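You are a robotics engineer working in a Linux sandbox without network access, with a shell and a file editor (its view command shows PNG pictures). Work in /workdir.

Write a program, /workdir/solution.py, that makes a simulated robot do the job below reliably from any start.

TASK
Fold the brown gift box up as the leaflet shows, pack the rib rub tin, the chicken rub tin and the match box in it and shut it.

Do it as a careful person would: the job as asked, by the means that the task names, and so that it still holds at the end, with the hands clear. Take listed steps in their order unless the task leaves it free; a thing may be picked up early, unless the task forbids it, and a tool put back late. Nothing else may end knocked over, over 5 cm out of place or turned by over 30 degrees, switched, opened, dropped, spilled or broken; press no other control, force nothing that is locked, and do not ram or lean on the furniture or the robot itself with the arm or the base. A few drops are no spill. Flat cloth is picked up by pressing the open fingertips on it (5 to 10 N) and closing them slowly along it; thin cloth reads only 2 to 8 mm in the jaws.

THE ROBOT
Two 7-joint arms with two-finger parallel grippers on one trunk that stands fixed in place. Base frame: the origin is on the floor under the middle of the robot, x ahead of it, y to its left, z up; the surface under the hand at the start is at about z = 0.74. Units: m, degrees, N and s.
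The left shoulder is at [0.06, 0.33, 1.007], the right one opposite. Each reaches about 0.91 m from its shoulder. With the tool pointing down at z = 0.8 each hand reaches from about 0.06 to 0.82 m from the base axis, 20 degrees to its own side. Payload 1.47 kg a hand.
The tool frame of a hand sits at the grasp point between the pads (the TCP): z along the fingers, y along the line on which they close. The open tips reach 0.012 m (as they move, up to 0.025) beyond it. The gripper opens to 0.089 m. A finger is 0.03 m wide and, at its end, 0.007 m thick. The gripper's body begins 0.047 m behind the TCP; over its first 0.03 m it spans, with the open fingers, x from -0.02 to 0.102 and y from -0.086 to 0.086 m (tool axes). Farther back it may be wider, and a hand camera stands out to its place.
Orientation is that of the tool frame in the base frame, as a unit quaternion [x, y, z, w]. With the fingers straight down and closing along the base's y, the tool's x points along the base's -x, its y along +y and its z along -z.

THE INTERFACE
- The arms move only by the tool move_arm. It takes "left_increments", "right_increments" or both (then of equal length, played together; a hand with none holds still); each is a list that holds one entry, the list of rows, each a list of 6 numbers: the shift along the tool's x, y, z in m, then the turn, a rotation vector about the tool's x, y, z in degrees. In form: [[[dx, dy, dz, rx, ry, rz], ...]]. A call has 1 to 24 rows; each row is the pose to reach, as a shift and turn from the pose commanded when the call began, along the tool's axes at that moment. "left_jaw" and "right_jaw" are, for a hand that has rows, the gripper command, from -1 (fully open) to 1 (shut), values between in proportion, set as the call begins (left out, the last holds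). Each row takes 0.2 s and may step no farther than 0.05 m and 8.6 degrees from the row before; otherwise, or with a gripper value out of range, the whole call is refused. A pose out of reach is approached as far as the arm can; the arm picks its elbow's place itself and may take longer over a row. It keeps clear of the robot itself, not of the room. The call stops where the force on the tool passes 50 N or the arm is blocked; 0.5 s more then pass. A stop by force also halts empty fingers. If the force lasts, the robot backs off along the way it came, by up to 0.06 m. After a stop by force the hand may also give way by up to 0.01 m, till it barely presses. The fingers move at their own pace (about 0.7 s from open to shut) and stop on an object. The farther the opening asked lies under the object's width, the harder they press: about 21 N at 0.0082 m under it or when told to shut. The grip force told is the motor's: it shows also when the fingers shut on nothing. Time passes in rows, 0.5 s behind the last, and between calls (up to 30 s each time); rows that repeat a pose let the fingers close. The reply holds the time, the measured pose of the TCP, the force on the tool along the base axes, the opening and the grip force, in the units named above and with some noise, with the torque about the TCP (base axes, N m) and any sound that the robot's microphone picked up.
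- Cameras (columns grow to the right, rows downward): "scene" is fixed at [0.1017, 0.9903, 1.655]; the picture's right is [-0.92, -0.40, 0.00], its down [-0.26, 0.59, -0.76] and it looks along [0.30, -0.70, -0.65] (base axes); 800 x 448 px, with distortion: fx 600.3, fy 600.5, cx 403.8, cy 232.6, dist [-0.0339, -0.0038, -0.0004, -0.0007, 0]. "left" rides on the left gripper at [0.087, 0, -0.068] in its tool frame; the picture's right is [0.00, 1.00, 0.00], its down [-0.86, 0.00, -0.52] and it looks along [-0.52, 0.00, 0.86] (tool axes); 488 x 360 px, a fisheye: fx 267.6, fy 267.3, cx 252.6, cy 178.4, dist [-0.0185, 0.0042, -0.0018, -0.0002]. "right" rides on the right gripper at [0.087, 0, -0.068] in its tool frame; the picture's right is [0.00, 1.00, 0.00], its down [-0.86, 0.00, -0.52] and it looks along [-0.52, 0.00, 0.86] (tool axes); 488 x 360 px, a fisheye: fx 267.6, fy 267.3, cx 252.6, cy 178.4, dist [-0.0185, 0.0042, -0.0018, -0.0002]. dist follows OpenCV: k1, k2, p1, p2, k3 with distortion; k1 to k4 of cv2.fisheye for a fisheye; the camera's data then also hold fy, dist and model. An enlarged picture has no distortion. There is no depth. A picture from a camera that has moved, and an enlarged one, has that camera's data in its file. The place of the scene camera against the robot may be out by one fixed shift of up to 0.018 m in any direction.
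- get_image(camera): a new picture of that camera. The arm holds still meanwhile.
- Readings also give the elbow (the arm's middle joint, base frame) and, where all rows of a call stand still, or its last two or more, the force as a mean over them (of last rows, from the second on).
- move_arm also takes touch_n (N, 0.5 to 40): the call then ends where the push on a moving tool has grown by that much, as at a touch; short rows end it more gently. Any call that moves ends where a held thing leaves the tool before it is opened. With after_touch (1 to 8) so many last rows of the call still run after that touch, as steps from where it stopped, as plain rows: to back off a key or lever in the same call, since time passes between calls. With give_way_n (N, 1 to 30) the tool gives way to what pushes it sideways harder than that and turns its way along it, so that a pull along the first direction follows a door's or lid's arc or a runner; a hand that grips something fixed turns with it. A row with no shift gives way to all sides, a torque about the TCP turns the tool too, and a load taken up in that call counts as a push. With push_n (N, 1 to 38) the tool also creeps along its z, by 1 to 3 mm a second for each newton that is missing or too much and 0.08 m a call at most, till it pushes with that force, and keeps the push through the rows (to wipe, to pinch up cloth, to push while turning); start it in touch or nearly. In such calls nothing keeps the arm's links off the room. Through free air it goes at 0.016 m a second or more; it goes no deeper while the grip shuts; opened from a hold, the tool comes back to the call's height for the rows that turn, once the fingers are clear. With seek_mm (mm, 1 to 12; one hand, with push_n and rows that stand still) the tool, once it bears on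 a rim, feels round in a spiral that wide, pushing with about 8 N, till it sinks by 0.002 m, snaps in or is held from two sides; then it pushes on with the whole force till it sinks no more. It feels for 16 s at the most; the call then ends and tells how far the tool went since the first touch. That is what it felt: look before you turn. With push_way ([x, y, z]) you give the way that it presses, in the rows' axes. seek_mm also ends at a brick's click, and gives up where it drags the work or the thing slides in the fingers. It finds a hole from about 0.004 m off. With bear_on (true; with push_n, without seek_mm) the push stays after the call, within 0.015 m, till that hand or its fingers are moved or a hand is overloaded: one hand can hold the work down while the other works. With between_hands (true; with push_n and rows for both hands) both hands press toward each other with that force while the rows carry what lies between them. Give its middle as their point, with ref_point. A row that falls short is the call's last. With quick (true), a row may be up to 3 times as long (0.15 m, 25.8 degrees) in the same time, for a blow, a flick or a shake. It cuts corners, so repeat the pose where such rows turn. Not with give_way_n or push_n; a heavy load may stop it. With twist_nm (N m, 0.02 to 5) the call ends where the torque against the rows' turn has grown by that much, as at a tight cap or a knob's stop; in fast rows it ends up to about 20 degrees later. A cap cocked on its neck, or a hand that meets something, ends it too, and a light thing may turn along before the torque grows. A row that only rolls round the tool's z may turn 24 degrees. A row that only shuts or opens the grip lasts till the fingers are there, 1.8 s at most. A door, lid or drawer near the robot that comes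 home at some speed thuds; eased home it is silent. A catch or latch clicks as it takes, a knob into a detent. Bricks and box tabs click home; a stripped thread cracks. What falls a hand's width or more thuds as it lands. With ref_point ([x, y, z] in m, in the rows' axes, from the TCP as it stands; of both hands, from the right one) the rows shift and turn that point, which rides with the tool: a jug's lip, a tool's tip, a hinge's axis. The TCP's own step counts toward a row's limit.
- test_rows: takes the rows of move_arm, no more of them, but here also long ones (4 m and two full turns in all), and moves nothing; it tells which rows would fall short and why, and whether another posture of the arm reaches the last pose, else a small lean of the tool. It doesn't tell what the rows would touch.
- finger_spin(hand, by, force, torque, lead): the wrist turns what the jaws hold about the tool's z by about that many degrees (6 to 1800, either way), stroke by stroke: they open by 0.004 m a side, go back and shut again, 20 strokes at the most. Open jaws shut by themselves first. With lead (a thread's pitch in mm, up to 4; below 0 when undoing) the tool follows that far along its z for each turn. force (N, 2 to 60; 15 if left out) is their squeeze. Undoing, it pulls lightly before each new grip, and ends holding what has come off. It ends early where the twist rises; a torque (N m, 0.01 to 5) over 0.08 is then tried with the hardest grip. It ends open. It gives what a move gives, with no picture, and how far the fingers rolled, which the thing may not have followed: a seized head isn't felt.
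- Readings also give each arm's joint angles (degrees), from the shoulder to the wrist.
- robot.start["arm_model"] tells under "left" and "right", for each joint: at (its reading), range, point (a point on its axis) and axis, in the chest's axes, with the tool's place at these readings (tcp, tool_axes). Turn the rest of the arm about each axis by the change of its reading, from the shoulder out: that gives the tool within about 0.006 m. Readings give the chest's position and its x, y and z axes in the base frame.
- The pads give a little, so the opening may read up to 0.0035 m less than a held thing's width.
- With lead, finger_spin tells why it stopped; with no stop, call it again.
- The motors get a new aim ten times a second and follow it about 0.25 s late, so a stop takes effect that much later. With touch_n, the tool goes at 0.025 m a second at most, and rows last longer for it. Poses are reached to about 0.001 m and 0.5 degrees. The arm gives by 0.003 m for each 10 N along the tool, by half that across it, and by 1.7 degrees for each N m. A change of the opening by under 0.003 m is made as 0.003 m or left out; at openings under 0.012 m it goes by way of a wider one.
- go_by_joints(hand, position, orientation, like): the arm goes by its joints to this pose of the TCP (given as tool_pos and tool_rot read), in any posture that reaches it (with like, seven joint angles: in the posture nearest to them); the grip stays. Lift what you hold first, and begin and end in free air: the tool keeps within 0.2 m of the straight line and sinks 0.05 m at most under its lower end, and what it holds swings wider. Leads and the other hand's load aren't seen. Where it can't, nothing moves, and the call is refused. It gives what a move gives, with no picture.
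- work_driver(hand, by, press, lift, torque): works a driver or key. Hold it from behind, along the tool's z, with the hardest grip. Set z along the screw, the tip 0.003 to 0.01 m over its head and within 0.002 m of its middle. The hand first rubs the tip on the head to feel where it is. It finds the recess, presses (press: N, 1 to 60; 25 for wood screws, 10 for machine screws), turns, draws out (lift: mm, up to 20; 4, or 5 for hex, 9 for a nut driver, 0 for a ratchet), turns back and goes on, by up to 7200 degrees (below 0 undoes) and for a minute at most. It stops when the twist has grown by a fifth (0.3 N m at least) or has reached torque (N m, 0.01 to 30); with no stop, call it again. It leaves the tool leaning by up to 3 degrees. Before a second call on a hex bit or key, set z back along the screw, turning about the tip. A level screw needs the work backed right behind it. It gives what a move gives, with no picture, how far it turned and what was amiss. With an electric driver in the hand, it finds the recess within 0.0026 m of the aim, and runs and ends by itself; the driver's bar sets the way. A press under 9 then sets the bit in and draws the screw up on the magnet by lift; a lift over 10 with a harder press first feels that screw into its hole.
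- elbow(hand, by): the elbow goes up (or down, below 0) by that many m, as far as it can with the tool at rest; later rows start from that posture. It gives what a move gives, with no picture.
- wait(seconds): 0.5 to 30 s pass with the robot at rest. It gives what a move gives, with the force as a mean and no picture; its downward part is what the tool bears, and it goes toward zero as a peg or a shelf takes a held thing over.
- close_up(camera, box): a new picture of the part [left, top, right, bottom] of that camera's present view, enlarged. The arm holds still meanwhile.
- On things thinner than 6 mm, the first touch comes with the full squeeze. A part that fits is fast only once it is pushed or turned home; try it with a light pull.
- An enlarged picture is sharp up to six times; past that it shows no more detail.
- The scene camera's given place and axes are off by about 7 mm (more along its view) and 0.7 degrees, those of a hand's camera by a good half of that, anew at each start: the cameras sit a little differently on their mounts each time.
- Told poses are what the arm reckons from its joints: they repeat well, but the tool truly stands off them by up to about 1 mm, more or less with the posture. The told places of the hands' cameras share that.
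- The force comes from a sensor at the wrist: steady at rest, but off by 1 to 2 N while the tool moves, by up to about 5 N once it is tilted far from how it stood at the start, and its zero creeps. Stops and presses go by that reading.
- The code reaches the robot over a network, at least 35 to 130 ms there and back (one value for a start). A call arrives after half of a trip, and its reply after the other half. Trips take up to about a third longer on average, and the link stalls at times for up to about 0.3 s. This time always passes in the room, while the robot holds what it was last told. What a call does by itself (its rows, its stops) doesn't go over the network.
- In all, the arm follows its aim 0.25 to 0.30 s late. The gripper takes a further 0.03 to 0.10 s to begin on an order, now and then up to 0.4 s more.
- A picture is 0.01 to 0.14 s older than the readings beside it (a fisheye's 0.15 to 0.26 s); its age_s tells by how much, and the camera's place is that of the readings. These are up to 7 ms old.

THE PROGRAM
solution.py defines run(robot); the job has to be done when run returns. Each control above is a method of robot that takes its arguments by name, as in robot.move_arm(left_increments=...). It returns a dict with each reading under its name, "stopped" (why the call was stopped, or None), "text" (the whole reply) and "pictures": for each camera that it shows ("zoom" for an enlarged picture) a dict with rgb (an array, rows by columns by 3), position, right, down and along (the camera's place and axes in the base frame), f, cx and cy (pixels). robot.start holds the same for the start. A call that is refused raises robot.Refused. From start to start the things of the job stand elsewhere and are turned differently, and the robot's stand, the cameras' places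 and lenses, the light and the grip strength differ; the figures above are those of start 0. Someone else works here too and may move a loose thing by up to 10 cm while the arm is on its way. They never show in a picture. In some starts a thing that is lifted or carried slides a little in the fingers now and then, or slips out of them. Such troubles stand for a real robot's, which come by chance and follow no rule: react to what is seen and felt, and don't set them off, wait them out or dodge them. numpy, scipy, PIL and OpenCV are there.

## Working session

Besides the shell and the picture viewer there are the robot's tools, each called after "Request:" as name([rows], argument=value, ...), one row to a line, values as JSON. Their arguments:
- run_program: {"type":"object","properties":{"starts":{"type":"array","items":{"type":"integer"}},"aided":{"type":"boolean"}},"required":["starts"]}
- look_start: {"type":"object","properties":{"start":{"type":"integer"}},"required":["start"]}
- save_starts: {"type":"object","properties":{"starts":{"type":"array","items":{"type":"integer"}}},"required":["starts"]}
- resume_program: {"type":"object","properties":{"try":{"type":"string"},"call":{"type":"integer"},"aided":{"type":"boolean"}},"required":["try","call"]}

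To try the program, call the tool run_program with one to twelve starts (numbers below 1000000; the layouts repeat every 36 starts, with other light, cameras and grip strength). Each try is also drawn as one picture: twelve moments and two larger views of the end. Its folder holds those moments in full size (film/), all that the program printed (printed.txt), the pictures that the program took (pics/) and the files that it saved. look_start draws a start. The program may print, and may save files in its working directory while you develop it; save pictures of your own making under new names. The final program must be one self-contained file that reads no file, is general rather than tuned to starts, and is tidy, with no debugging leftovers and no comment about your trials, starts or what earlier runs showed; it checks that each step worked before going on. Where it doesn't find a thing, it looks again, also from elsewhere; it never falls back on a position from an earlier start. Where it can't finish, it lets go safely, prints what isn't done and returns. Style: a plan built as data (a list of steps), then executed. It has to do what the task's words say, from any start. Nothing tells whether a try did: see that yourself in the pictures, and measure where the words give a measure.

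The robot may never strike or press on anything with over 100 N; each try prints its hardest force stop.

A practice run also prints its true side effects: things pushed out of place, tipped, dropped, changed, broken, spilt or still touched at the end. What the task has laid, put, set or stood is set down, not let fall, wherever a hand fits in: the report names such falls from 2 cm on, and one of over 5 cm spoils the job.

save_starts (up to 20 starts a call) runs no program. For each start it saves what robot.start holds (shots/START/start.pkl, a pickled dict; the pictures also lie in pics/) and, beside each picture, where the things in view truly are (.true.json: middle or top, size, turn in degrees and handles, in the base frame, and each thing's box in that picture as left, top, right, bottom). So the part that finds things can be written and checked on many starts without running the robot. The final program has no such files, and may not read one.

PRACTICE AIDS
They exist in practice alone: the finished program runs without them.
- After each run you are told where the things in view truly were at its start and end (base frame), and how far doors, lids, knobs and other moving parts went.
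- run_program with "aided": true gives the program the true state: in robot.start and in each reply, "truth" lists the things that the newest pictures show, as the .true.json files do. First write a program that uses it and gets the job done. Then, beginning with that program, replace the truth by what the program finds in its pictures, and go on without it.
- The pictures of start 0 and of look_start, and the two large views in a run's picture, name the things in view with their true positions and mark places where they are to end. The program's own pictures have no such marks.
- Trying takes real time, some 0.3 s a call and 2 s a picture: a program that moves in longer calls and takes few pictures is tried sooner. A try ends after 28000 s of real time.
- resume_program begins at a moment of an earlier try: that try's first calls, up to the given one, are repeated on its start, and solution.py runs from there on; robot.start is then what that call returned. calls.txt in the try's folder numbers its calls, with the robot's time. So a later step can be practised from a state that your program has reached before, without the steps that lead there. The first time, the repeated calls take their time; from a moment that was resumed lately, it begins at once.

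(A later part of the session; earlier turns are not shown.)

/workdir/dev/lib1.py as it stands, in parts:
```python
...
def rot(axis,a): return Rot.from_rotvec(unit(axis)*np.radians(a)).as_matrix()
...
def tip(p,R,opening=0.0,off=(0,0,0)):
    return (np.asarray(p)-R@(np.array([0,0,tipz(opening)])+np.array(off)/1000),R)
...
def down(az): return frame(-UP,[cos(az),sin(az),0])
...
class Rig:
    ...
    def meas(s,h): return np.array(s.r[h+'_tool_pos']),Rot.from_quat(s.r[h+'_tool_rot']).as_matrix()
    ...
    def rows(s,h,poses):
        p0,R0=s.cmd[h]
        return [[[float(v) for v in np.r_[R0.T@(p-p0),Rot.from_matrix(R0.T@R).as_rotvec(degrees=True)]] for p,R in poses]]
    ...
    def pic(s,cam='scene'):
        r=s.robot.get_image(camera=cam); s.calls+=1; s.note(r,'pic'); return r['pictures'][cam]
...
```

View /tmp/a.png

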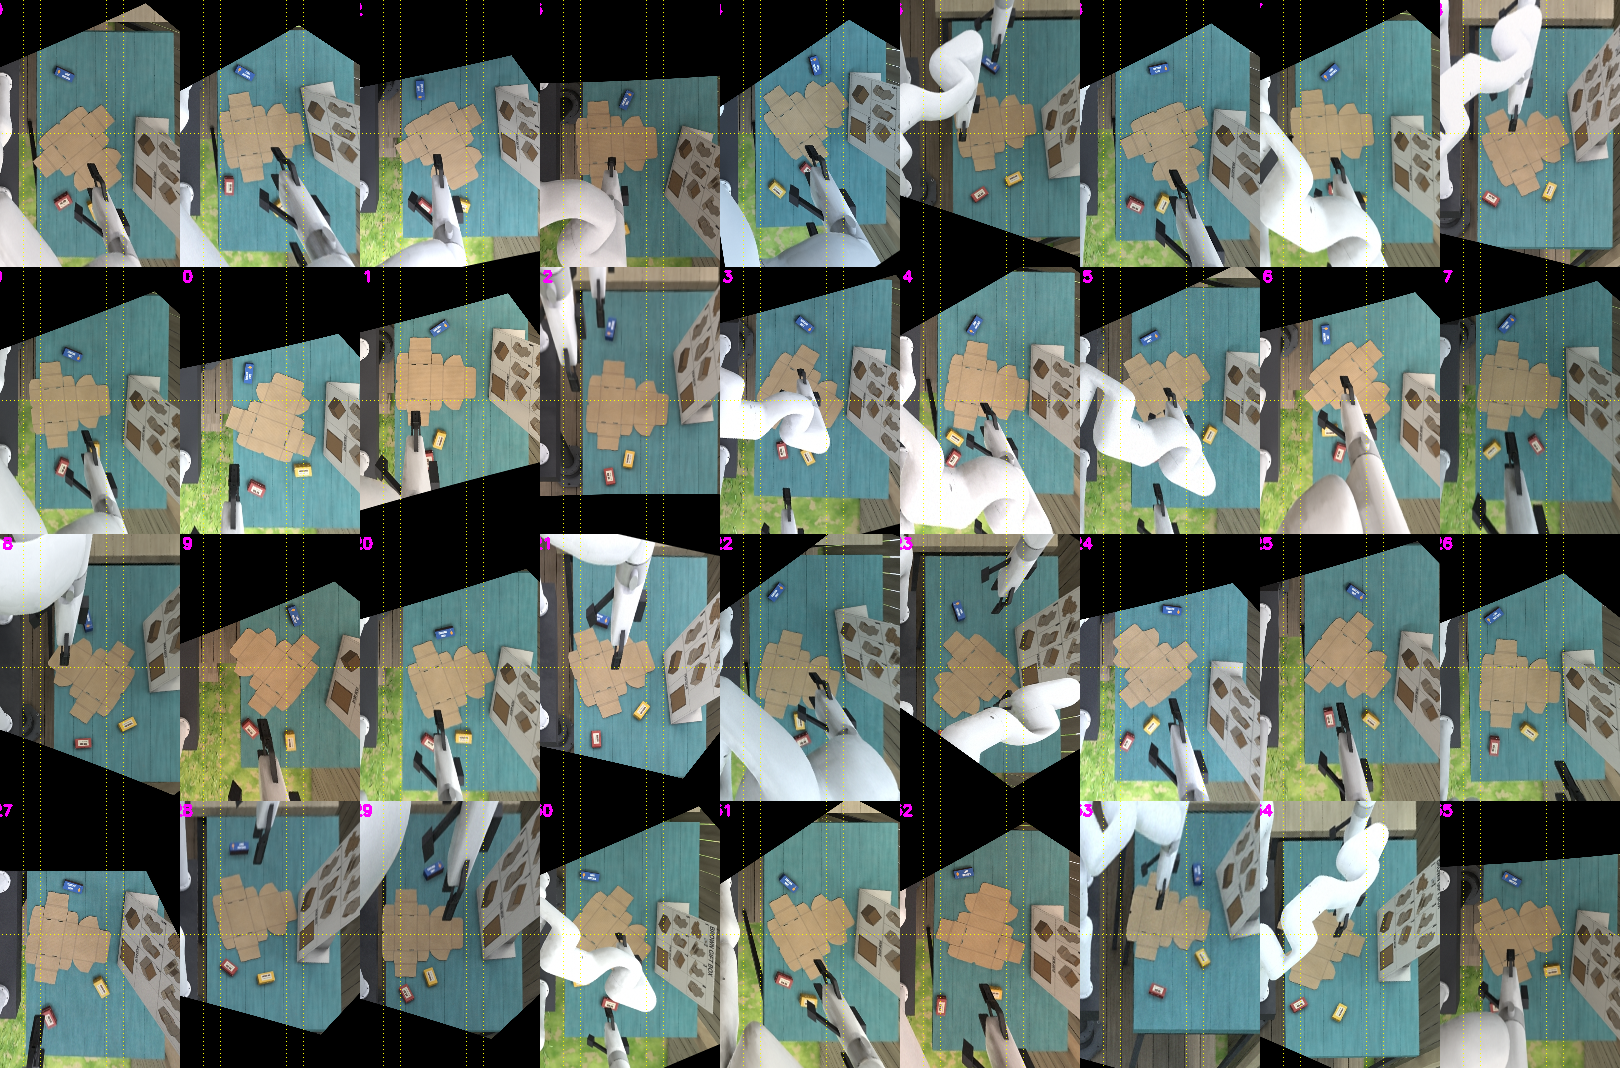

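```bash
cd /workdir; sed -n 12,40p dev/e5.py | cut -c1-170; for r in 009 010; do echo "== $r"; cut -c1-110 runs/${r}_start12/printed.txt | head -24; done; cut -c1-170 dev/e6.py
```

```text
    R0=frame(B.V(0,0,-1),B.V(1,0,0))
    RR=rot(B.V(1,0,0),3)@R0
    sg=np.sign(RR[:,1]@B.V(0,-1,0)); off=(0,sg*O*500,0)
    T=lambda p,R=RR: tip(p,R,O,off)
    g.move(right=[T(B.P(30,-146,40)),T(B.P(30,-146,4))],tag='down')
    g.move(right=[g.cmd['right']]*8,push_n=3,push_way=-UP,tag='table')
    def st(tag):
        p,R=g.meas('right'); q=B.R.T@(p+R@(np.array([0,sg*O/2,tipz(O)]))-B.c)*1000
        b=g.tr['brown gift box']
        print(tag,np.round(q,1),np.round(B.R.T@g.force('right'),1),g.tr['front wall']['now'],b['centre'][:2]); return q
    q=st('table'); g.verbose=False
    g.pic('right')
    z=q[2]
    for y in (-143,-141,-140,-139.5,-139,-138.5,-138):
        g.move(right=[T(B.P(30,y,z+0.2))]*3); st(y)
        if (B.R.T@g.force('right'))[1]<-3: break
    for a in (1,2,3,4,6,8,12,16,22,30):
        g.move(right=[T(B.P(30,y+73*(1-np.cos(np.radians(a))),z+0.2+73*np.sin(np.radians(a))))]*3); st(a)
    g.zoom([200,130,560,350])
== 009
[hold] l p=[544.3 -27.6 759.2] err=[ 1.4 -1.5 -0.1] F=[-5.2  2.9 17.3] 
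[down] r p=[382.5 -63.6 758.6] err=[-0.3  0.6  0.1] F=[ 0.5 -0.3 -0.6] 
[table] r p=[382.8 -63.8 754.6] err=[ 0.   0.4 -3.9] F=[-0.2 -0.6  2. ] 
table [  29.8 -146.1    0.3] [ 0.6 -0.2  2. ] 0.0 [0.489, -0.044]
-143 [  29.9 -143.2    0.3] [ 0.  -0.1  0.8] 0.0 [0.489, -0.044]
-141 [  29.6 -141.7    0.3] [ 0.1 -1.2  2.5] 0.0 [0.489, -0.044]
-140 [  30.6 -139.8    0.5] [0.1 0.1 0.4] 0.0 [0.489, -0.044]
-139.5 [  30.6 -139.9    0.5] [0.  0.  0.2] 0.0 [0.489, -0.044]
-139 [  30.4 -139.6    0.4] [ 0.4 -1.3  2.4] 0.0 [0.489, -0.044]
-138.5 [  30.3 -139.1    0.4] [-0.1  0.   0.1] 0.0 [0.489, -0.044]
-138 [  29.9 -138.1    0.7] [ 0.1 -0.8  1.4] 0.0 [0.489, -0.044]
1 [  30.  -138.6    1.5] [0.2 0.  0.1] 0.0 [0.489, -0.044]
2 [  30.  -138.     2.7] [ 0.4 -0.1  0.1] 0.0 [0.489, -0.044]
3 [  30.  -138.2    4. ] [ 0.3 -0.   0.1] 0.0 [0.489, -0.044]
4 [  30.  -138.7    5.2] [-0.   0.2  0.3] 0.0 [0.489, -0.044]
6 [  30.2 -138.2    7.4] [-0.1  0.2 -0.2] 0.0 [0.489, -0.044]
8 [  30.1 -137.9   10.2] [ 0.   0.1 -0.1] 0.0 [0.489, -0.044]
12 [  29.9 -137.3   15.6] [0.2 0.1 0.4] 0.0 [0.489, -0.044]
16 [  29.8 -135.8   20.4] [0.1 0.2 0. ] 0.0 [0.489, -0.044]
22 [  30.  -133.4   27.7] [0.1 0.  0.2] 0.0 [0.489, -0.044]
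30 [  29.8 -129.5   36.6] [ 0.3 -0.1  0.1] 0.0 [0.489, -0.044]
== 010
-138.0 [  29.5 -137.7    0.4] [-0.2  0.2  0.5] 0.0 [0.489, -0.044]
-137.5 [  30.5 -137.3    0.7] [-0.6 -0.8 -0.2] 0.0 [0.489, -0.044]
-137.0 [  30.6 -137.     0.5] [ 0.1 -1.9 -0.2] -0.0 [0.489, -0.044]
-136.5 [  30.6 -137.     0.6] [ 0.5 -2.5 -0.5] -0.0 [0.489, -0.044]
-136.0 [  30.8 -136.9    0.5] [ 1. -4. -0.] -0.0 [0.489, -0.044]
-135.5 [  30.9 -136.8    0.4] [ 0.9 -4.3  0.4] -0.0 [0.489, -0.044]
1 [  31.  -136.5    0.9] [ 0.8 -4.2 -0.3] 0.1 [0.49, -0.044]
2 [  31.  -136.1    2.7] [ 0.9 -4.3 -0.2] 0.4 [0.49, -0.044]
3 [  30.7 -136.     3.1] [ 1.8 -4.1 -0.3] 0.5 [0.49, -0.044]
4 [  30.8 -135.9    5.7] [ 0.9 -3.5 -0.2] 0.9 [0.49, -0.044]
6 [  30.6 -135.7    7.1] [ 1.8 -4.5 -0.4] 1.2 [0.49, -0.044]
8 [  30.8 -135.2    9.6] [ 0.6 -4.2 -0.5] 1.5 [0.49, -0.044]
12 [  30.8 -134.8   14.9] [ 2.4 -3.7 -0.5] 2.0 [0.49, -0.044]
16 [  30.8 -134.2   19.5] [ 1.2 -4.6 -0.5] 2.6 [0.491, -0.044]
22 [  31.2 -132.9   27.3] [ 1.4 -6.4 -0.1] 3.9 [0.491, -0.044]
30 [  31.1 -130.    35.8] [ 2.4 -9.1  0.8] 5.7 [0.493, -0.045]
def run(robot):
    g=Rig(robot); t=g.tr['brown gift box']; B=Box([0.487,-0.042],-94.3)
    O=0.0889
    R0=frame(B.V(0,0,-1),B.V(1,0,0))
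    RR=rot(B.V(1,0,0),3)@R0
    sg=np.sign(RR[:,1]@B.V(0,-1,0)); off=(0,sg*O*500,0)
    T=lambda p,R=RR: tip(p,R,O,off)
    def st(tag):
        p,R=g.meas('right'); q=B.R.T@(p+R@(np.array([0,sg*O/2,tipz(O)]))-B.c)*1000
        b=g.tr['brown gift box']
        print(tag,np.round(q,1),np.round(B.R.T@g.force('right'),1),g.tr['front wall']['now'],b['centre'][:2]); return q
    g.verbose=False
    z=0.3
    for y in np.arange(-138,-130,0.5):
        g.move(right=[T(B.P(30,y,z+0.2))]*3); st(y)
        if (B.R.T@g.force('right'))[1]<-4: break
    for a in (1,2,3,4,6,8,12,16,22,30):
        g.move(right=[T(B.P(30,y+73*(1-np.cos(np.radians(a))),z+0.2+73*np.sin(np.radians(a))))]*3); st(a)
    g.zoom([200,130,560,350])
```

```bash
cd /workdir; for r in 012 013 014 015 016 017; do echo "== $r"; cut -c1-125 runs/${r}_start12/printed.txt | tail -22 | head -22; done | head -120
```

```text
== 012
-135.5 [  50.2 -137.1    0.5] [ 0.4 -3.4  1.1] 0.0 [0.489, -0.043, 0.741] 0 [-1.96  0.93 12.31] 
-135.0 [  50.3 -136.9    0.5] [ 0.3 -4.1  1.6] -0.0 [0.489, -0.043, 0.741] 0 [-1.76  0.87 12.18] 
-134.5 [  50.3 -136.9    0.5] [ 0.3 -4.1  1.6] -0.0 [0.489, -0.043, 0.741] 0 [-1.72  0.91 12.17] 
-134.0 [  50.4 -135.9    0.7] [ 0.7 -5.1  1.9] -0.0 [0.489, -0.043, 0.741] 0 [-0.92  0.72 11.96] 
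10 [  50.6 -133.3   13.6] [ 0.1  0.1 -0.1] 0.0 [0.49, -0.043, 0.741] 0 [-0.8  0.6 11.9] 
25 [  49.5 -127.4   32.1] [0.  0.  0.2] 0.0 [0.49, -0.043, 0.741] 0 [-0.8  0.6 11.9] 
45 [  50.4 -112.7   52.6] [0.  0.  0.1] 0.0 [0.49, -0.043, 0.741] 0 [-0.9  0.7 12. ] 
rel45 [  49.9 -135.2   52.2] [0.1 0.  0.1] 0.0 [0.49, -0.043, 0.741] 0 [-0.8  0.6 12. ] 
rel45 [  50.3 -145.7    5. ] [-0.1  0.1  0.1] 0.0 [0.49, -0.043, 0.741] 0 [-0.8  0.6 12.1] 
-120 [  50.4 -119.6   10.5] [0.1 0.2 0.3] 0.0 [0.49, -0.043, 0.741] 0 [-0.88  0.7  12.01] 
-100 [  50.1 -100.4   26.5] [-0.   0.2  0.1] 0.0 [0.49, -0.043, 0.741] 0 [-0.83  0.68 11.98] 
-85 [ 49.8 -85.6  38.1] [ 0.2 -0.1  0.2] 0.0 [0.49, -0.043, 0.741] 0 [-0.82  0.67 11.99] 
-75 [ 50.2 -75.3  46.2] [0.4 0.2 0.3] 0.0 [0.49, -0.043, 0.741] 0 [-0.84  0.66 11.98] 
-68 [ 50.2 -68.7  52.3] [0.2 0.  0.4] 0.0 [0.49, -0.043, 0.741] 0 [-0.81  0.65 12.01] 
rel90 [  49.9 -140.3   40.1] [0.4 0.  0.1] 0.0 [0.49, -0.043, 0.741] 0 [-0.7  0.5 11.7] 
wait [  50.  -140.1   40. ] [ 0.5 -0.   0.2] 0.0 [0.49, -0.043, 0.741] 0 [-0.84  0.67 11.93] 
60 [ 50.4 -97.   53.6] [ 0.1 -0.2  0.1] 0.0 [0.49, -0.043, 0.741] 0 [-0.81  0.71 11.95] 
90 [ 50.1 -67.3  61.8] [-0.2 -0.   0.2] 0.0 [0.49, -0.043, 0.741] 0 [-0.89  0.71 11.97] 
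105 [ 50.4 -51.6  60.3] [-0.1 -0.2  0.4] 0.0 [0.49, -0.043, 0.741] 0 [-0.83  0.72 11.91] 
120 [ 50.3 -36.9  55.2] [0.2 0.3 0.2] 0.0 [0.49, -0.044, 0.741] 0 [-0.78  0.71 11.85] 
rel120 [  50.6 -140.    40.3] [ 0.  -0.4  0.3] 0.0 [0.49, -0.044, 0.741] 0 [-0.7  0.6 11.8] 
wait [  50.7 -139.8   40.2] [-0.1 -0.3  0.2] 0.0 [0.49, -0.044, 0.741] 0 [-0.8   0.78 11.86] 
== 013
tilt 2 o 0.0889 dz -0.3 n 4: table z 0.3 f 2.6 | y -130.6 [-134.8    0.2] [-7.5  4.2] | z 0.4 [-5.6  0. ] a=0.1 | z 1.6 [-5.5
tilt 2 o 0.0889 dz -0.3 n 1: table z 0.2 f 2.4 | y -130.7 [-134.1    0.2] [-6.9  3.4] | z 0.9 [-5.2 -0.1] a=0.7 | z 2.9 [-4.5
tilt 2 o 0.0889 dz 0.4 n 4: table z 0.3 f 2.6 | y -131.1 [-133.6    0.4] [-4.5 -0.2] | z 1.4 [-3.2 -0.6] a=1.6 | z 3.5 [-3.  
tilt 5 o 0.0889 dz -0.3 n 4: table z 0.4 f 2.7 | y -129.0 [-133.2    0.5] [-6.8  3.1] | z 0.7 [-6.  -0.2] a=1.3 | z 2.3 [-4.9
tilt 5 o 0.045 dz -0.3 n 4: table z 0.7 f 2.9 | y -128.4 [-132.7    0.3] [-7.1  4.3] | z 0.5 [-6.4 -0.1] a=1.1 | z 2.9 [-6.3 
tilt 2 o 0.0889 dz -0.3 n 4: table z 0.3 f 2.6 | y -123.2 [-128.6    0.1] [-12.5   6.1] | z 0.3 [-9.1  0.7] a=1.1 | z 1.9 [-7
== 014
table [-143.9    0.7] [0.1 2.7] 0.1 [0.489, -0.044, 0.741] 0 
-126.91161129282217 [-132.     0.4] [-8.9  2.3] 0.0 [0.493, -0.044, 0.741] 0 
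6 [-131.3    5.7] [-8.1 -0.7] 4.5 [0.493, -0.045, 0.741] 0 
15 [-129.3   16.8] [-7.3 -1.8] 13.2 [0.493, -0.045, 0.741] 0 
30 [-116.8   37.7] [0.2 0.2] 0.1 [0.493, -0.045, 0.741] 0 
45 [-104.6   52.6] [0.2 0. ] 0.1 [0.493, -0.045, 0.741] 0 
rel45 [-144.7   30.1] [0.2 0.3] 0.1 [0.493, -0.045, 0.741] 0 
under [-124.8    9.5] [-0.2  0.3] 0.1 [0.493, -0.045, 0.741] 0 
-100 [-99.9  19.9] [0.1 0.2] 0.1 [0.493, -0.045, 0.741] 0 
-80 [-79.3  35.1] [0.2 0.2] 0.1 [0.493, -0.045, 0.741] 0 
-65 [-64.4  50.5] [0.2 0.2] 0.1 [0.493, -0.045, 0.741] 0 
rel90 [-129.7   29.9] [0.  0.1] 0.1 [0.493, -0.045, 0.741] 0 
wait [-130.    29.8] [0.1 0.2] 0.1 [0.493, -0.045, 0.741] 0 
90 [-64.6  60.9] [-0.3  0.1] 0.1 [0.493, -0.045, 0.741] 0 
105 [-49.  60.] [-0.1  0.5] 0.1 [0.493, -0.045, 0.741] 0 
120 [-34.6  54.4] [-0.4  0.3] 0.1 [0.493, -0.045, 0.741] 0 
rel120 [-129.7   40.1] [0.2 0.2] 0.1 [0.493, -0.045, 0.741] 0 
wait [-129.4   40.1] [0.2 0.2] 0.1 [0.494, -0.045, 0.741] 0 
== 015
down [-123.7    3.7] [-13.2   0. ] a 2.6 Ft 0.6 Fr 13.2 0.5 
off [-127.1    4.4] [0.  0.2] a 1.1 Ft -0.2 Fr -0.0 0.5 
-114.9 [-123.1   -0.2] [-16.2   6.4] a 0.7 Ft -6.2 Fr 16.3 0.501 
10 [-124.     3.7] [-2.1 -0.3] a 3.0 Ft 0.4 Fr 2.1 0.502 stopped in row 4 (right hand): the held thing left the tool; the com
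16 [-110.8   21.1] [-0.2 -0.2] a 1.0 Ft 0.2 Fr 0.2 0.502 
24 [-108.1   30. ] [-0.3 -0.1] a 1.0 Ft 0.1 Fr 0.3 0.502 
down [-113.2   11. ] [0.  0.1] a 1.0 Ft -0.1 Fr -0.0 0.502 
off [-125.3    7.8] [0.1 0.2] a 1.0 Ft -0.2 Fr -0.1 0.502 
-114.0 [-121.8    0.2] [-13.1   3.1] a 0.4 Ft -3.0 Fr 13.1 0.502 
10 [-121.8    3.1] [-1.8 -0.1] a 2.5 Ft 0.2 Fr 1.8 0.503 stopped in row 3 (right hand): the held thing left the tool; the com
16 [-118.1   17.4] [-11.6  -0.7] a 13.9 Ft 3.5 Fr 11.1 0.504 
24 [-114.5   27.4] [-12.4   0.5] a 22.0 Ft 4.2 Fr 11.7 0.504 
34 [-108.3   39.2] [-12.8   3.3] a 32.4 Ft 4.0 Fr 12.5 0.504 
down [-118.7   13.8] [-11.9   3.2] a 10.6 Ft -1.0 Fr 12.3 0.504 
off [-123.4   12.5] [0.1 0.1] a 9.9 Ft -0.1 Fr -0.1 0.504 
under [-143.1    2. ] [1.8 2.4] a 3.5 Ft -2.5 Fr -1.6 0.504 
-120 [-120.6    4.3] [-3.9  1.1] a 8.3 Ft -0.5 Fr 4.0 0.504 
-100 [-115.5   11.4] [0. 0.] a 12.2 Ft -0.0 Fr -0.0 0.51 stopped in row 5 (left hand): the force on the tool passed its limit
-80 [-82.8  34. ] [-4.5 -0.6] a 28.7 Ft 2.7 Fr 3.7 0.533 
-60 [-63.   49.2] [-4.9 -0.6] a 43.4 Ft 3.8 Fr 3.2 0.541 
rel90 [-130.3   30.8] [0.  0.2] a 16.9 Ft -0.2 Fr 0.1 0.541 
wait [-130.1   30.7] [0.  0.2] a 16.9 Ft -0.2 Fr 0.0 0.541 
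== 016
above [0.487, -0.042, 0.741] -94.0 0 [-0.1 -0.3 -0.5] [-0.1  0.2 -0.2]  2.6
near [0.487, -0.042, 0.741] -94.0 0 [-0.2 -0.5 -0.6] [-0.1  0.2  0.1]  3.9
0.743 [0.487, -0.042, 0.741] -94.0 0 [-0.  -0.6 -0.2] [-0.3 -0.2  0.2]  5.1
0.7415 [0.487, -0.042, 0.741] -94.0 0 [-1.2  0.   2.9] [-0.4 -0.6  2.2]  6.4
0.7405 [0.487, -0.042, 0.741] -94.0 0 [-1.7  0.4  3.7] [-1.1 -1.1  5.1]  7.7
shift -60,+40 [0.455, -0.018, 0.741] -94.0 0 [ 2.2 -1.8  3.3] [ 2.4 -1.4  6. ]  9.9
turn +20 [0.453, -0.019, 0.741] -89.0 0 [3.  0.9 5.8] [-2.7 -1.1  6.9]  11.8
turn -15.7 [0.454, -0.018, 0.741] -94.0 0 [-4.3 -1.   9. ] [ 2.9 -0.1  5.3]  13.7
up [0.454, -0.018, 0.742] -95.0 0 [ 0.  -0.4 -0.7] [ 0.3 -0.5 -0.2]  14.7
up [0.454, -0.018, 0.742] -95.0 0 [ 0.  -0.3 -0.5] [-0.2 -0.2 -0.2]  16.8
== 017
above [0.487, -0.042, 0.741] -94.0 [-0.1 -0.4 -0.5] [-0.1  0.   0.3] [486.6  88.2 824.5] 
0.738 [0.487, -0.042, 0.741] -94.0 [-3.8  2.   9.6] [-4.8 -1.3 12.1] [486.8  88.6 767.2] 
shift (-0.03, 0, 0) 12 [0.47, -0.043, 0.741] -94.0 [3.8 0.5 6.3] [ 3.4 -0.8  8.5] [460.9  87.6 767.2] 
shift (0.03, 0, 0) 3 [0.489, -0.043, 0.741] -94.0 [-4.3 -0.1 10.5] [-5.7  0.2 13.6] [486.2  86.8 767. ] 
shift (0, 0.03, 0) 12 [0.493, -0.022, 0.741] -94.0 [-0.2 -3.7  7.6] [-1.2 -5.  11.7] [488.6 114.4 767.2] 
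turn +15 [0.496, -0.018, 0.741] -86.0 [3.  1.9 7.5] [-6.1 -3.1 14.2] [457.5 114.3 767.2] 
turn -15 fast [0.496, -0.019, 0.741] -93.0 [-5.7  0.2 12. ] [ 3.5 -0.3  9. ] [487.  117.4 767.2] 
up [0.496, -0.019, 0.742] -93.0 [ 0.1 -0.6 -0.7] [ 0.2 -0.3 -0.1] [486.2 118.5 784. ] 
above [0.496, -0.019, 0.742] -93.0 [-0.1 -0.2 -0.6] [0. 0. 0.] [496.2 111.4 812.6] 
0.738 [0.496, -0.019, 0.741] -93.0 [-3.3  1.   8.6] [-4.9 -1.  11.4] [496.4 111.1 754.8] 
shift (-0.03, 0, 0) 12 [0.477, -0.019, 0.741] -93.0 [3.4 1.3 5.8] [ 3.2 -0.9  8.1] [470.1 111.1 754.8] 
shift (0.03, 0, 0) 3 [0.497, -0.019, 0.741] -93.0 [-3.9 -1.   9.2] [-4.4  0.9 10. ] [495.8 110.  754.3] 
shift (0, 0.03, 0) 12 [0.501, -0.001, 0.741] -94.0 [-1.  -3.2  7.6] [-0.9 -5.5 11.7] [497.1 138.4 754.5] 
turn +15 [0.506, 0.0, 0.741] -85.0 [3.6 1.4 6.8] [-4.7 -1.1  9.7] [466.4 137.6 754.4] 
turn -15 fast [0.504, 0.002, 0.741] -90.0 [-4.1 -0.9  7.6] [ 3.5 -0.1  6. ] [495.3 140.9 752.3] 
up [0.503, 0.002, 0.742] -90.0 [-0.2 -0.5 -0.7] [-0.2  0.1 -0.4] [495.7 141.6 765.9] stopped in row 3 (right hand): the held 
```

```bash
cd /workdir; for r in 018 019 020; do echo "== $r"; grep -v '^\[' runs/${r}_start12/printed.txt | cut -c1-105 | tail -26; done
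```

```text
== 018
above [0.487, -0.042] -94.0 [ 0.  -0.4 -0.3] [ 0.   0.1 -0.1] [486.9  98.3 824.9] 
0.738 [0.487, -0.042] -94.0 [-3.9  1.8  9.8] [-4.7 -2.2 12.4] [486.9  98.7 767.2] 
shift (0, 0.02, 0) 2 [0.488, -0.03] -95.0 [-0.2 -2.9  6.1] [-0.1 -4.9 11.3] [488.4 114.8 767.3] 
shift (0, 0.04, 0) 4 [0.49, 0.002] -95.0 [ 0.6 -3.2  7.1] [-0.7 -5.2 11.1] [488.5 155.1 767.1] 
shift (0, -0.08, 0) 8 [0.492, -0.053] -94.0 [-0.1  4.2  8.5] [-0.4  3.6  9.9] [488.8  79.8 767. ] 
turn +25 [0.494, -0.056] -80.0 [3.8 1.8 7.9] [-5.3 -3.2 13.9] [431.4  64.8 767.2] 
turn -25 [0.496, -0.057] -91.0 [ 0.2 -0.1  1.7] [ 0.1 -0.5  0.9] [480.3  76.1 767.1] stopped in row 6 (le
up [0.496, -0.057] -91.0 [-0.2 -0.1 -0.3] [-0.2 -0.3  0.4] [487.   77.4 785.1] 
above [0.496, -0.057] -91.0 [-0.1 -0.6 -0.1] [-0.2 -0.1 -0.3] [505.4  87.  822.8] 
0.744 [0.496, -0.057] -91.0 [-4.1  1.8  9.9] [-3.9 -2.6 11.7] [505.7  86.9 770.9] 
shift (0, 0.02, 0) 2 [0.498, -0.044] -91.0 [-0.6 -3.5  8.1] [ 0.9 -4.4  9.9] [507.1 103.  771.1] 
shift (0, 0.04, 0) 4 [0.497, -0.014] -91.0 [ 0.1 -3.8  8.7] [ 0.4 -4.5 10.1] [507.  143.7 771.3] 
shift (0, -0.08, 0) 8 [0.497, -0.068] -91.0 [0.5 4.2 9.2] [1.1 3.8 9. ] [508.2  69.1 771.1] 
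turn +25 [0.498, -0.069] -79.0 [3.1 2.2 8.2] [-4.6 -3.  11.7] [447.5  58.3 771.2] 
turn -25 [0.504, -0.071] -90.0 [-5.5  0.7 12. ] [ 3.5 -1.2  8.6] [503.7  65.2 771.2] 
up [0.504, -0.071] -90.0 [ 0.4 -0.5 -0.5] [-0.2 -0.2 -0.4] [505.2  67.4 782.5] 
== 019
F [2.  1.4 6.1] [ 2.7 -1.1  5.8]
#17 drag [0.427, -0.001, 0.741] -90.0 0 
hold [-3.9  2.  19.6] [-1.6 -0.9  8.5]
#22[hook] r err=[-3.2 -0.7 -0.6] 0.7 F=[ 0.3  0.  -0.2] o=40.0 [ 32  12  34 153 -98  46  65]
#22  [0.427, -0.001, 0.741] -90.0 0 
#23[lift] r err=[-6.2 -1.6 -1.9] 1.0 F=[-4.  -0.9 -2.4] o=40.8 [ 30   3  34 155 -92  40  56]
#23  [0.429, -0.001, 0.741] -89.0 0 fw=23.2
#24[grip] r err=[-3.7 -1.8  0.8] 0.7 F=[-2.8 -2.6  2. ] o=4.4 [ 30   3  34 155 -92  41  57]
#24  [0.432, -0.001, 0.741] -89.0 0 fw=39.6
#25[away] l err=[  14.6 -229.5 -172.4] 25.0 F=[-0.9 -0.6 -0.1] o=49.1 [ -5   4  36 143  44  28 -97]in row
#25  [0.432, 0.0, 0.742] -89.0 0 fw=40.6
#26[70] r err=[-2.2  0.8  5.2] 1.3 F=[-1.9 -0.7  8.6] o=3.6 [ 23  -2  26 152 -45  22  -1]
#26 M=0.24 [0.431, 0.0, 0.741] -89.0 0 fw=66.0
#27[90] r err=[0.2 1.2 7.1] 1.8 F=[ 0.2 -1.6  9.9] o=3.6 [ 21   4  23 140  -5  35 -42]
#27 M=0.28 [0.431, 0.0, 0.741] -89.0 0 fw=86.3
#28[105] r err=[0.5 1.1 7.9] 1.5 F=[1.1 0.4 9.4] o=3.2 [ 16  14  22 126   4  52 -54]
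#28 M=0.32 [0.429, -0.001, 0.741] -90.0 0 fw=102.1
#29[118] r err=[-0.2  1.1  7.7] 1.4 F=[ 0.3 -2.  11.4] o=3.2 [ 14  25  22 112   6  67 -59]
#29 M=0.42 [0.425, 0.0, 0.741] -89.0 0 fw=115.8
#30[100] r err=[-0.3  0.7  7.1] 1.0 F=[-0.6 -2.4 11.7] o=3.2 [ 17  11  23 131   3  47 -53]
#30 M=0.07 [0.425, 0.0, 0.741] -89.0 0 fw=99.9
#31[92] r err=[-1.5  0.8  7.3] 1.0 F=[-1.5 -2.3 10.6] o=3.2 [ 20   5  23 139  -2  38 -46]
#31 M=0.07 [0.425, 0.0, 0.741] -89.0 0 fw=91.7
#32[grip] r err=[-1.4  0.9  7.3] 1.0 F=[-0.2 -0.1  0.1] o=30.0 [ 20   5  23 139  -2  38 -46]
#32 open [0.443, 0.0, 0.742] -88.0 0 fw=65.4
#33 later [0.444, 0.0, 0.742] -88.0 0 fw=65.4
== 020
#31 M=0.15 F=[-0.1 -0.1  1.5] [0.435, -0.004, 0.742] -90.0 0 fw=84.0
#32 M=0.10 F=[-0.  -0.4  0.2] [0.434, -0.003, 0.742] -90.0 0 fw=69.0
#33 M=0.02 F=[-0.  -0.1 -0. ] [0.434, -0.003, 0.742] -90.0 0 fw=53.3
#34 open [0.434, -0.003, 0.742] -90.0 0 fw=53.2
#37 M=0.23 F=[-0.8  0.1  1.2] [0.435, -0.003, 0.742] -90.0 0 fw=98.4
#38 M=0.14 F=[0.1 0.1 0.5] [0.436, -0.004, 0.742] -90.0 0 fw=83.7
#39 M=0.00 F=[ 0.  -0.1  0.3] [0.435, -0.004, 0.742] -90.0 0 fw=69.0
#40 M=-0.03 F=[ 0.2 -0.  -0. ] [0.436, -0.004, 0.742] -90.0 0 fw=53.1
#41 open [0.436, -0.004, 0.741] -90.0 0 fw=53.1
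#44 M=0.27 F=[-0.3 -0.4  1.1] [0.437, -0.005, 0.742] -90.0 1 fw=122.8
#45 M=0.17 F=[-0.3 -0.2  0.6] [0.437, -0.005, 0.742] -90.0 0 fw=108.4
#46 M=0.11 F=[-0.  -0.1  0.4] [0.437, -0.004, 0.742] -90.0 1 fw=93.4
#47 M=0.01 F=[-0.  -0.2  0. ] [0.436, -0.005, 0.742] -90.0 0 fw=68.9
#48 open [0.436, -0.005, 0.742] -90.0 0 fw=64.2
#51[150] r err=[2.1 0.9 7.6] 1.6 F=[-3.  -0.9 11.8] o=5.2 [ 14  61  19  68  10 106 -61]
#51 M=1.28 F=[-3.  -0.9 11.8] [0.441, -0.005, 0.741] -90.0 0 fw=142.4 lfe=-9.7 rfe=-9.7
#52 M=0.24 F=[-0.5 -0.4  0.6] [0.437, -0.006, 0.742] -90.0 0 fw=133.7 lfe=-1.2 rfe=-1.2
#53 M=0.22 F=[-0.8 -0.2  0.7] [0.436, -0.005, 0.742] -90.0 0 fw=118.6 lfe=-1.2 rfe=-1.2
#54 M=0.10 F=[-0.3 -0.2  0. ] [0.437, -0.005, 0.742] -90.0 0 fw=85.3 lfe=-1.1 rfe=-1.1
#55 open [0.437, -0.005, 0.742] -90.0 0 fw=75.4 lfe=-1.1 rfe=-1.1
#58[150] r err=[1.7 1.2 7.8] 1.7 F=[-2.4 -0.7 12.8] o=5.2 [ 15  61  18  67  11 106 -62]
#58 M=1.37 F=[-2.4 -0.7 12.8] [0.441, -0.005, 0.741] -90.0 0 fw=142.7 lfe=-10.5 rfe=-10.5
#59 M=0.24 F=[-0.9 -0.4  0.3] [0.437, -0.006, 0.742] -90.0 0 fw=133.5 lfe=-1.1 rfe=-1.1
#60 M=0.14 F=[-0.4 -0.1  0.1] [0.437, -0.006, 0.742] -90.0 0 fw=118.8 lfe=-1.1 rfe=-1.1
#61 M=0.10 F=[-0.4  0.1 -0.1] [0.438, -0.005, 0.742] -90.0 0 fw=85.6 lfe=-1.1 rfe=-1.1
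#62 open [0.438, -0.005, 0.742] -90.0 0 fw=79.4 lfe=-1.1 rfe=-1.1
```

```bash
cd /workdir; cat > dev/e14.py <<'E'
def run(robot):
    g=Rig(robot)
    def test(h,poses,tag):
        r=robot.test_rows(**{h+'_increments':g.rows(h,poses)}); print(tag,'|',r['text'][:230].replace('\n',' '))
    import time
    r=robot.go_by_joints(hand='right',position=[0.42,-0.30,1.02],orientation=list(Rot.from_matrix(down(-90)).as_quat()),like=[0,0,0,125,0,55,90])
    g.r=r; print(r['time'],r['right_joint angles'],r['text'][:100]); g.cmd['right']=g.meas('right')
    r=robot.go_by_joints(hand='left',position=[0.42,0.30,1.02],orientation=list(Rot.from_matrix(down(90)).as_quat()),like=[0,0,0,125,0,55,90])
    g.r=r; print(r['time'],r['left_joint angles']); g.cmd['left']=g.meas('left')
    for y in (-0.05,0.05):
      for x,t in ((0.17,25),(0.17,45),(0.2,45),(0.1,45)):
        P=tip([x,y,0.80],rot([0,1,0],-t)@down(-90),0.04)
        test('right',[(np.array([0.36,y,0.95]),down(-90)),(P[0]+[0.1,0,0.02],P[1]),P],f'{x},{y},{t}')
    g.pic('right'); g.pic('left')
E
cat dev/lib1.py dev/e14.py > solution.py
```

```text
(no output)
```

Request:
run_program(starts=[27,9], aided=true)

```text
start 27: the program ran to its end; ended at 12 s after 12 calls; force stops 0; side effects: none; picture: runs/022_start27/film.png
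truly, at the start (base frame, m): brown gift box middle [0.368, 0.007, 0.741], turned -99.0 degrees; rib rub tin middle [0.357, -0.435, 0.748], turned -63.0 degrees; brown gift box inside top [0.372, 0.007, 0.743], turned -99.0 degrees; chicken rub tin middle [0.654, -0.258, 0.748], turned -59.0 degrees; match box middle [0.491, 0.308, 0.748], turned 164.0 degrees; brown gift box right inner wall middle [0.333, -0.214, 0.741], turned to 0.0 degrees (shut 90.0, open 0.0); brown gift box right back ear middle [0.447, -0.142, 0.741], turned to 0.0 degrees (shut 90.0, open 0.0); brown gift box right wall top middle [0.339, -0.175, 0.741], turned to 0.0 degrees (shut 90.0, open 0.0); brown gift box right lid wing middle [0.551, -0.147, 0.741], turned to 0.0 degrees (shut 90.0, open 0.0); brown gift box right outer wall middle [0.345, -0.136, 0.741], turned to -0.0 degrees (shut 90.0, open 0.0); brown gift box left outer wall middle [0.39, 0.151, 0.741], turned to 0.0 degrees (shut 90.0, open 0.0); brown gift box back wall middle [0.47, -0.008, 0.741], turned to -0.0 degrees (shut 90.0, open 0.0); brown gift box left back ear middle [0.489, 0.125, 0.741], turned to 0.0 degrees (shut 90.0, open 0.0); brown gift box left wall top middle [0.396, 0.19, 0.741], turned to 0.0 degrees (shut 90.0, open 0.0); brown gift box front wall middle [0.266, 0.023, 0.741], turned to 0.0 degrees (shut 90.0, open 0.0); brown gift box left front ear middle [0.288, 0.156, 0.741], turned to -0.0 degrees (shut 90.0, open 0.0)
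truly, at the end (base frame, m): brown gift box middle [0.368, 0.007, 0.741], turned -99.0 degrees; rib rub tin middle [0.357, -0.435, 0.748], turned -63.0 degrees; brown gift box inside top [0.372, 0.007, 0.743], turned -99.0 degrees; chicken rub tin middle [0.654, -0.258, 0.748], turned -59.0 degrees; match box middle [0.491, 0.308, 0.748], turned 164.0 degrees; brown gift box left inner wall middle [0.402, 0.229, 0.741], turned to 0.0 degrees (shut 90.0, open 0.0); brown gift box left wall top middle [0.396, 0.19, 0.741], turned to 0.0 degrees (shut 90.0, open 0.0); brown gift box right inner wall middle [0.333, -0.214, 0.741], turned to 0.0 degrees (shut 90.0, open 0.0); brown gift box right wall top middle [0.339, -0.175, 0.741], turned to 0.0 degrees (shut 90.0, open 0.0); brown gift box left outer wall middle [0.39, 0.151, 0.741], turned to 0.0 degrees (shut 90.0, open 0.0); brown gift box right back ear middle [0.447, -0.142, 0.741], turned to 0.0 degrees (shut 90.0, open 0.0); brown gift box right outer wall middle [0.345, -0.136, 0.741], turned to -0.0 degrees (shut 90.0, open 0.0); brown gift box left back ear middle [0.489, 0.125, 0.741], turned to 0.0 degrees (shut 90.0, open 0.0); brown gift box left front ear middle [0.288, 0.156, 0.741], turned to -0.0 degrees (shut 90.0, open 0.0); brown gift box right lid wing middle [0.551, -0.147, 0.741], turned to 0.0 degrees (shut 90.0, open 0.0); brown gift box right front ear middle [0.246, -0.11, 0.741], turned to -0.0 degrees (shut 90.0, open 0.0)
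truly, parts that move: brown gift box right inner wall turns from 90 (shut) to 0 (open) degrees: 0 at the start, 0 to 0 on the way, 0 at the end; brown gift box right back ear turns from 90 (shut) to 0 (open) degrees: 0 at the start, 0 to 0 on the way, 0 at the end; brown gift box right wall top turns from 90 (shut) to 0 (open) degrees: 0 at the start, 0 to 0 on the way, 0 at the end; brown gift box right lid wing turns from 90 (shut) to 0 (open) degrees: 0 at the start, 0 to 0 on the way, 0 at the end; brown gift box right outer wall turns from 90 (shut) to 0 (open) degrees: -0 at the start, -0 to -0 on the way, -0 at the end; brown gift box left outer wall turns from 90 (shut) to 0 (open) degrees: 0 at the start, 0 to 0 on the way, 0 at the end; brown gift box back wall turns from 90 (shut) to 0 (open) degrees: -0 at the start, -0 to -0 on the way, -0 at the end; brown gift box left back ear turns from 90 (shut) to 0 (open) degrees: 0 at the start, 0 to 0 on the way, 0 at the end
5.3 [2.9, -22.9, 1.6, 130.6, 0.6, 72.0, 94.0] time: 5.3
left_tool_pos: [0.3867, 0.0651, 1.0512]
left_tool_rot: [0.001, 1.0, 0.0, 0.001]
left_conta
10.8 [1.4, -22.9, 2.8, 130.6, 1.2, 72.1, 93.6]
0.17,-0.05,25 | every row is in reach
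0.17,-0.05,45 | every row is in reach
0.2,-0.05,45 | every row is in reach
0.1,-0.05,45 | right hand would fall short: row 3 (row 3: the arm would meet the robot's body; short by 0.044 m and 0.0 degrees; no clear posture reaches the last pose from here; it does with the tool turned by [0.0, 15.0, 0.0] degrees about the
0.17,0.05,25 | every row is in reach
0.17,0.05,45 | every row is in reach
0.2,0.05,45 | every row is in reach
0.1,0.05,45 | right hand would fall short: row 3 (row 3: the arm would meet the robot's body; short by 0.074 m and 0.0 degrees; no clear posture reaches the last pose from here; it does with the tool turned by [-11.0, 0.0, -11.0] degrees about

start 9: the program ran to its end; ended at 11 s after 12 calls; force stops 0; side effects: none; picture: runs/022_start9/film.png
truly, at the start (base frame, m): brown gift box middle [0.38, -0.03, 0.741], turned -84.0 degrees; rib rub tin middle [0.429, -0.397, 0.748], turned -113.0 degrees; brown gift box inside top [0.383, -0.03, 0.743], turned -84.0 degrees; chicken rub tin middle [0.624, -0.298, 0.748], turned 91.0 degrees; match box middle [0.488, 0.281, 0.748], turned 157.0 degrees; brown gift box left back ear middle [0.467, 0.114, 0.741], turned to 0.0 degrees (shut 90.0, open 0.0); brown gift box left outer wall middle [0.365, 0.114, 0.741], turned to 0.0 degrees (shut 90.0, open 0.0); brown gift box left wall top middle [0.361, 0.154, 0.741], turned to 0.0 degrees (shut 90.0, open 0.0); brown gift box left lid wing middle [0.571, 0.114, 0.741], turned to 0.0 degrees (shut 90.0, open 0.0); brown gift box back wall middle [0.482, -0.02, 0.741], turned to -0.0 degrees (shut 90.0, open 0.0); brown gift box left inner wall middle [0.358, 0.193, 0.741], turned to 0.0 degrees (shut 90.0, open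 0.0); brown gift box lid middle [0.583, -0.01, 0.741], turned to -0.0 degrees (shut 90.0, open 0.0); brown gift box right inner wall middle [0.401, -0.253, 0.741], turned to 0.0 degrees (shut 90.0, open 0.0); brown gift box left front ear middle [0.265, 0.094, 0.741], turned to -0.0 degrees (shut 90.0, open 0.0); brown gift box right wall top middle [0.398, -0.214, 0.741], turned to 0.0 degrees (shut 90.0, open 0.0); brown gift box right outer wall middle [0.394, -0.174, 0.741], turned to -0.0 degrees (shut 90.0, open 0.0)
truly, at the end (base frame, m): brown gift box middle [0.38, -0.03, 0.741], turned -84.0 degrees; rib rub tin middle [0.429, -0.397, 0.748], turned -113.0 degrees; brown gift box inside top [0.383, -0.03, 0.743], turned -84.0 degrees; chicken rub tin middle [0.624, -0.298, 0.748], turned 91.0 degrees; match box middle [0.488, 0.281, 0.748], turned 157.0 degrees; brown gift box right inner wall middle [0.401, -0.253, 0.741], turned to 0.0 degrees (shut 90.0, open 0.0); brown gift box right wall top middle [0.398, -0.214, 0.741], turned to 0.0 degrees (shut 90.0, open 0.0); brown gift box left inner wall middle [0.358, 0.193, 0.741], turned to 0.0 degrees (shut 90.0, open 0.0); brown gift box right outer wall middle [0.394, -0.174, 0.741], turned to -0.0 degrees (shut 90.0, open 0.0); brown gift box left wall top middle [0.361, 0.154, 0.741], turned to 0.0 degrees (shut 90.0, open 0.0); brown gift box right back ear middle [0.494, -0.154, 0.741], turned to 0.0 degrees (shut 90.0, open 0.0); brown gift box right front ear middle [0.292, -0.174, 0.741], turned to -0.0 degrees (shut 90.0, open 0.0); brown gift box left back ear middle [0.467, 0.114, 0.741], turned to 0.0 degrees (shut 90.0, open 0.0); brown gift box left outer wall middle [0.365, 0.114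, 0.741], turned to 0.0 degrees (shut 90.0, open 0.0); brown gift box left lid wing middle [0.571, 0.114, 0.741], turned to 0.0 degrees (shut 90.0, open 0.0); brown gift box right lid wing middle [0.596, -0.134, 0.741], turned to 0.0 degrees (shut 90.0, open 0.0)
truly, parts that move: brown gift box left back ear turns from 90 (shut) to 0 (open) degrees: 0 at the start, 0 to 0 on the way, 0 at the end; brown gift box left outer wall turns from 90 (shut) to 0 (open) degrees: 0 at the start, 0 to 0 on the way, 0 at the end; brown gift box left wall top turns from 90 (shut) to 0 (open) degrees: 0 at the start, 0 to 0 on the way, 0 at the end; brown gift box left lid wing turns from 90 (shut) to 0 (open) degrees: 0 at the start, 0 to 0 on the way, 0 at the end; brown gift box back wall turns from 90 (shut) to 0 (open) degrees: -0 at the start, -0 to -0 on the way, -0 at the end; brown gift box left inner wall turns from 90 (shut) to 0 (open) degrees: 0 at the start, 0 to 0 on the way, 0 at the end; brown gift box lid turns from 90 (shut) to 0 (open) degrees: -0 at the start, -0 to -0 on the way, -0 at the end; brown gift box right inner wall turns from 90 (shut) to 0 (open) degrees: 0 at the start, 0 to 0 on the way, 0 at the end
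5.3 [4.1, -22.8, 0.7, 130.5, 0.3, 72.2, 94.7] time: 5.3
left_tool_pos: [0.4521, 0.0984, 1.0269]
left_tool_rot: [0.001, 1.0, 0.0, 0.0]
left_contact
10.8 [1.2, -22.7, 3.0, 130.5, 1.1, 72.2, 93.6]
0.17,-0.05,25 | every row is in reach
0.17,-0.05,45 | every row is in reach
0.2,-0.05,45 | right hand would fall short: row 3 (row 3: the arm would meet the robot's body; short by 0.006 m and 0.0 degrees; another posture of the arm reaches the last pose)
0.1,-0.05,45 | right hand would fall short: row 3 (row 3: the arm would meet the robot's body; short by 0.042 m and 0.0 degrees; no clear posture reaches the last pose from here; it does with the tool turned by [0.0, 15.0, 0.0] degrees about the
0.17,0.05,25 | every row is in reach
0.17,0.05,45 | every row is in reach
0.2,0.05,45 | every row is in reach
0.1,0.05,45 | right hand would fall short: row 3 (row 3: the arm would meet the robot's body; short by 0.074 m and 0.0 degrees; no clear posture reaches the last pose from here; it does with the tool turned by [-11.0, 0.0, -11.0] degrees about
```

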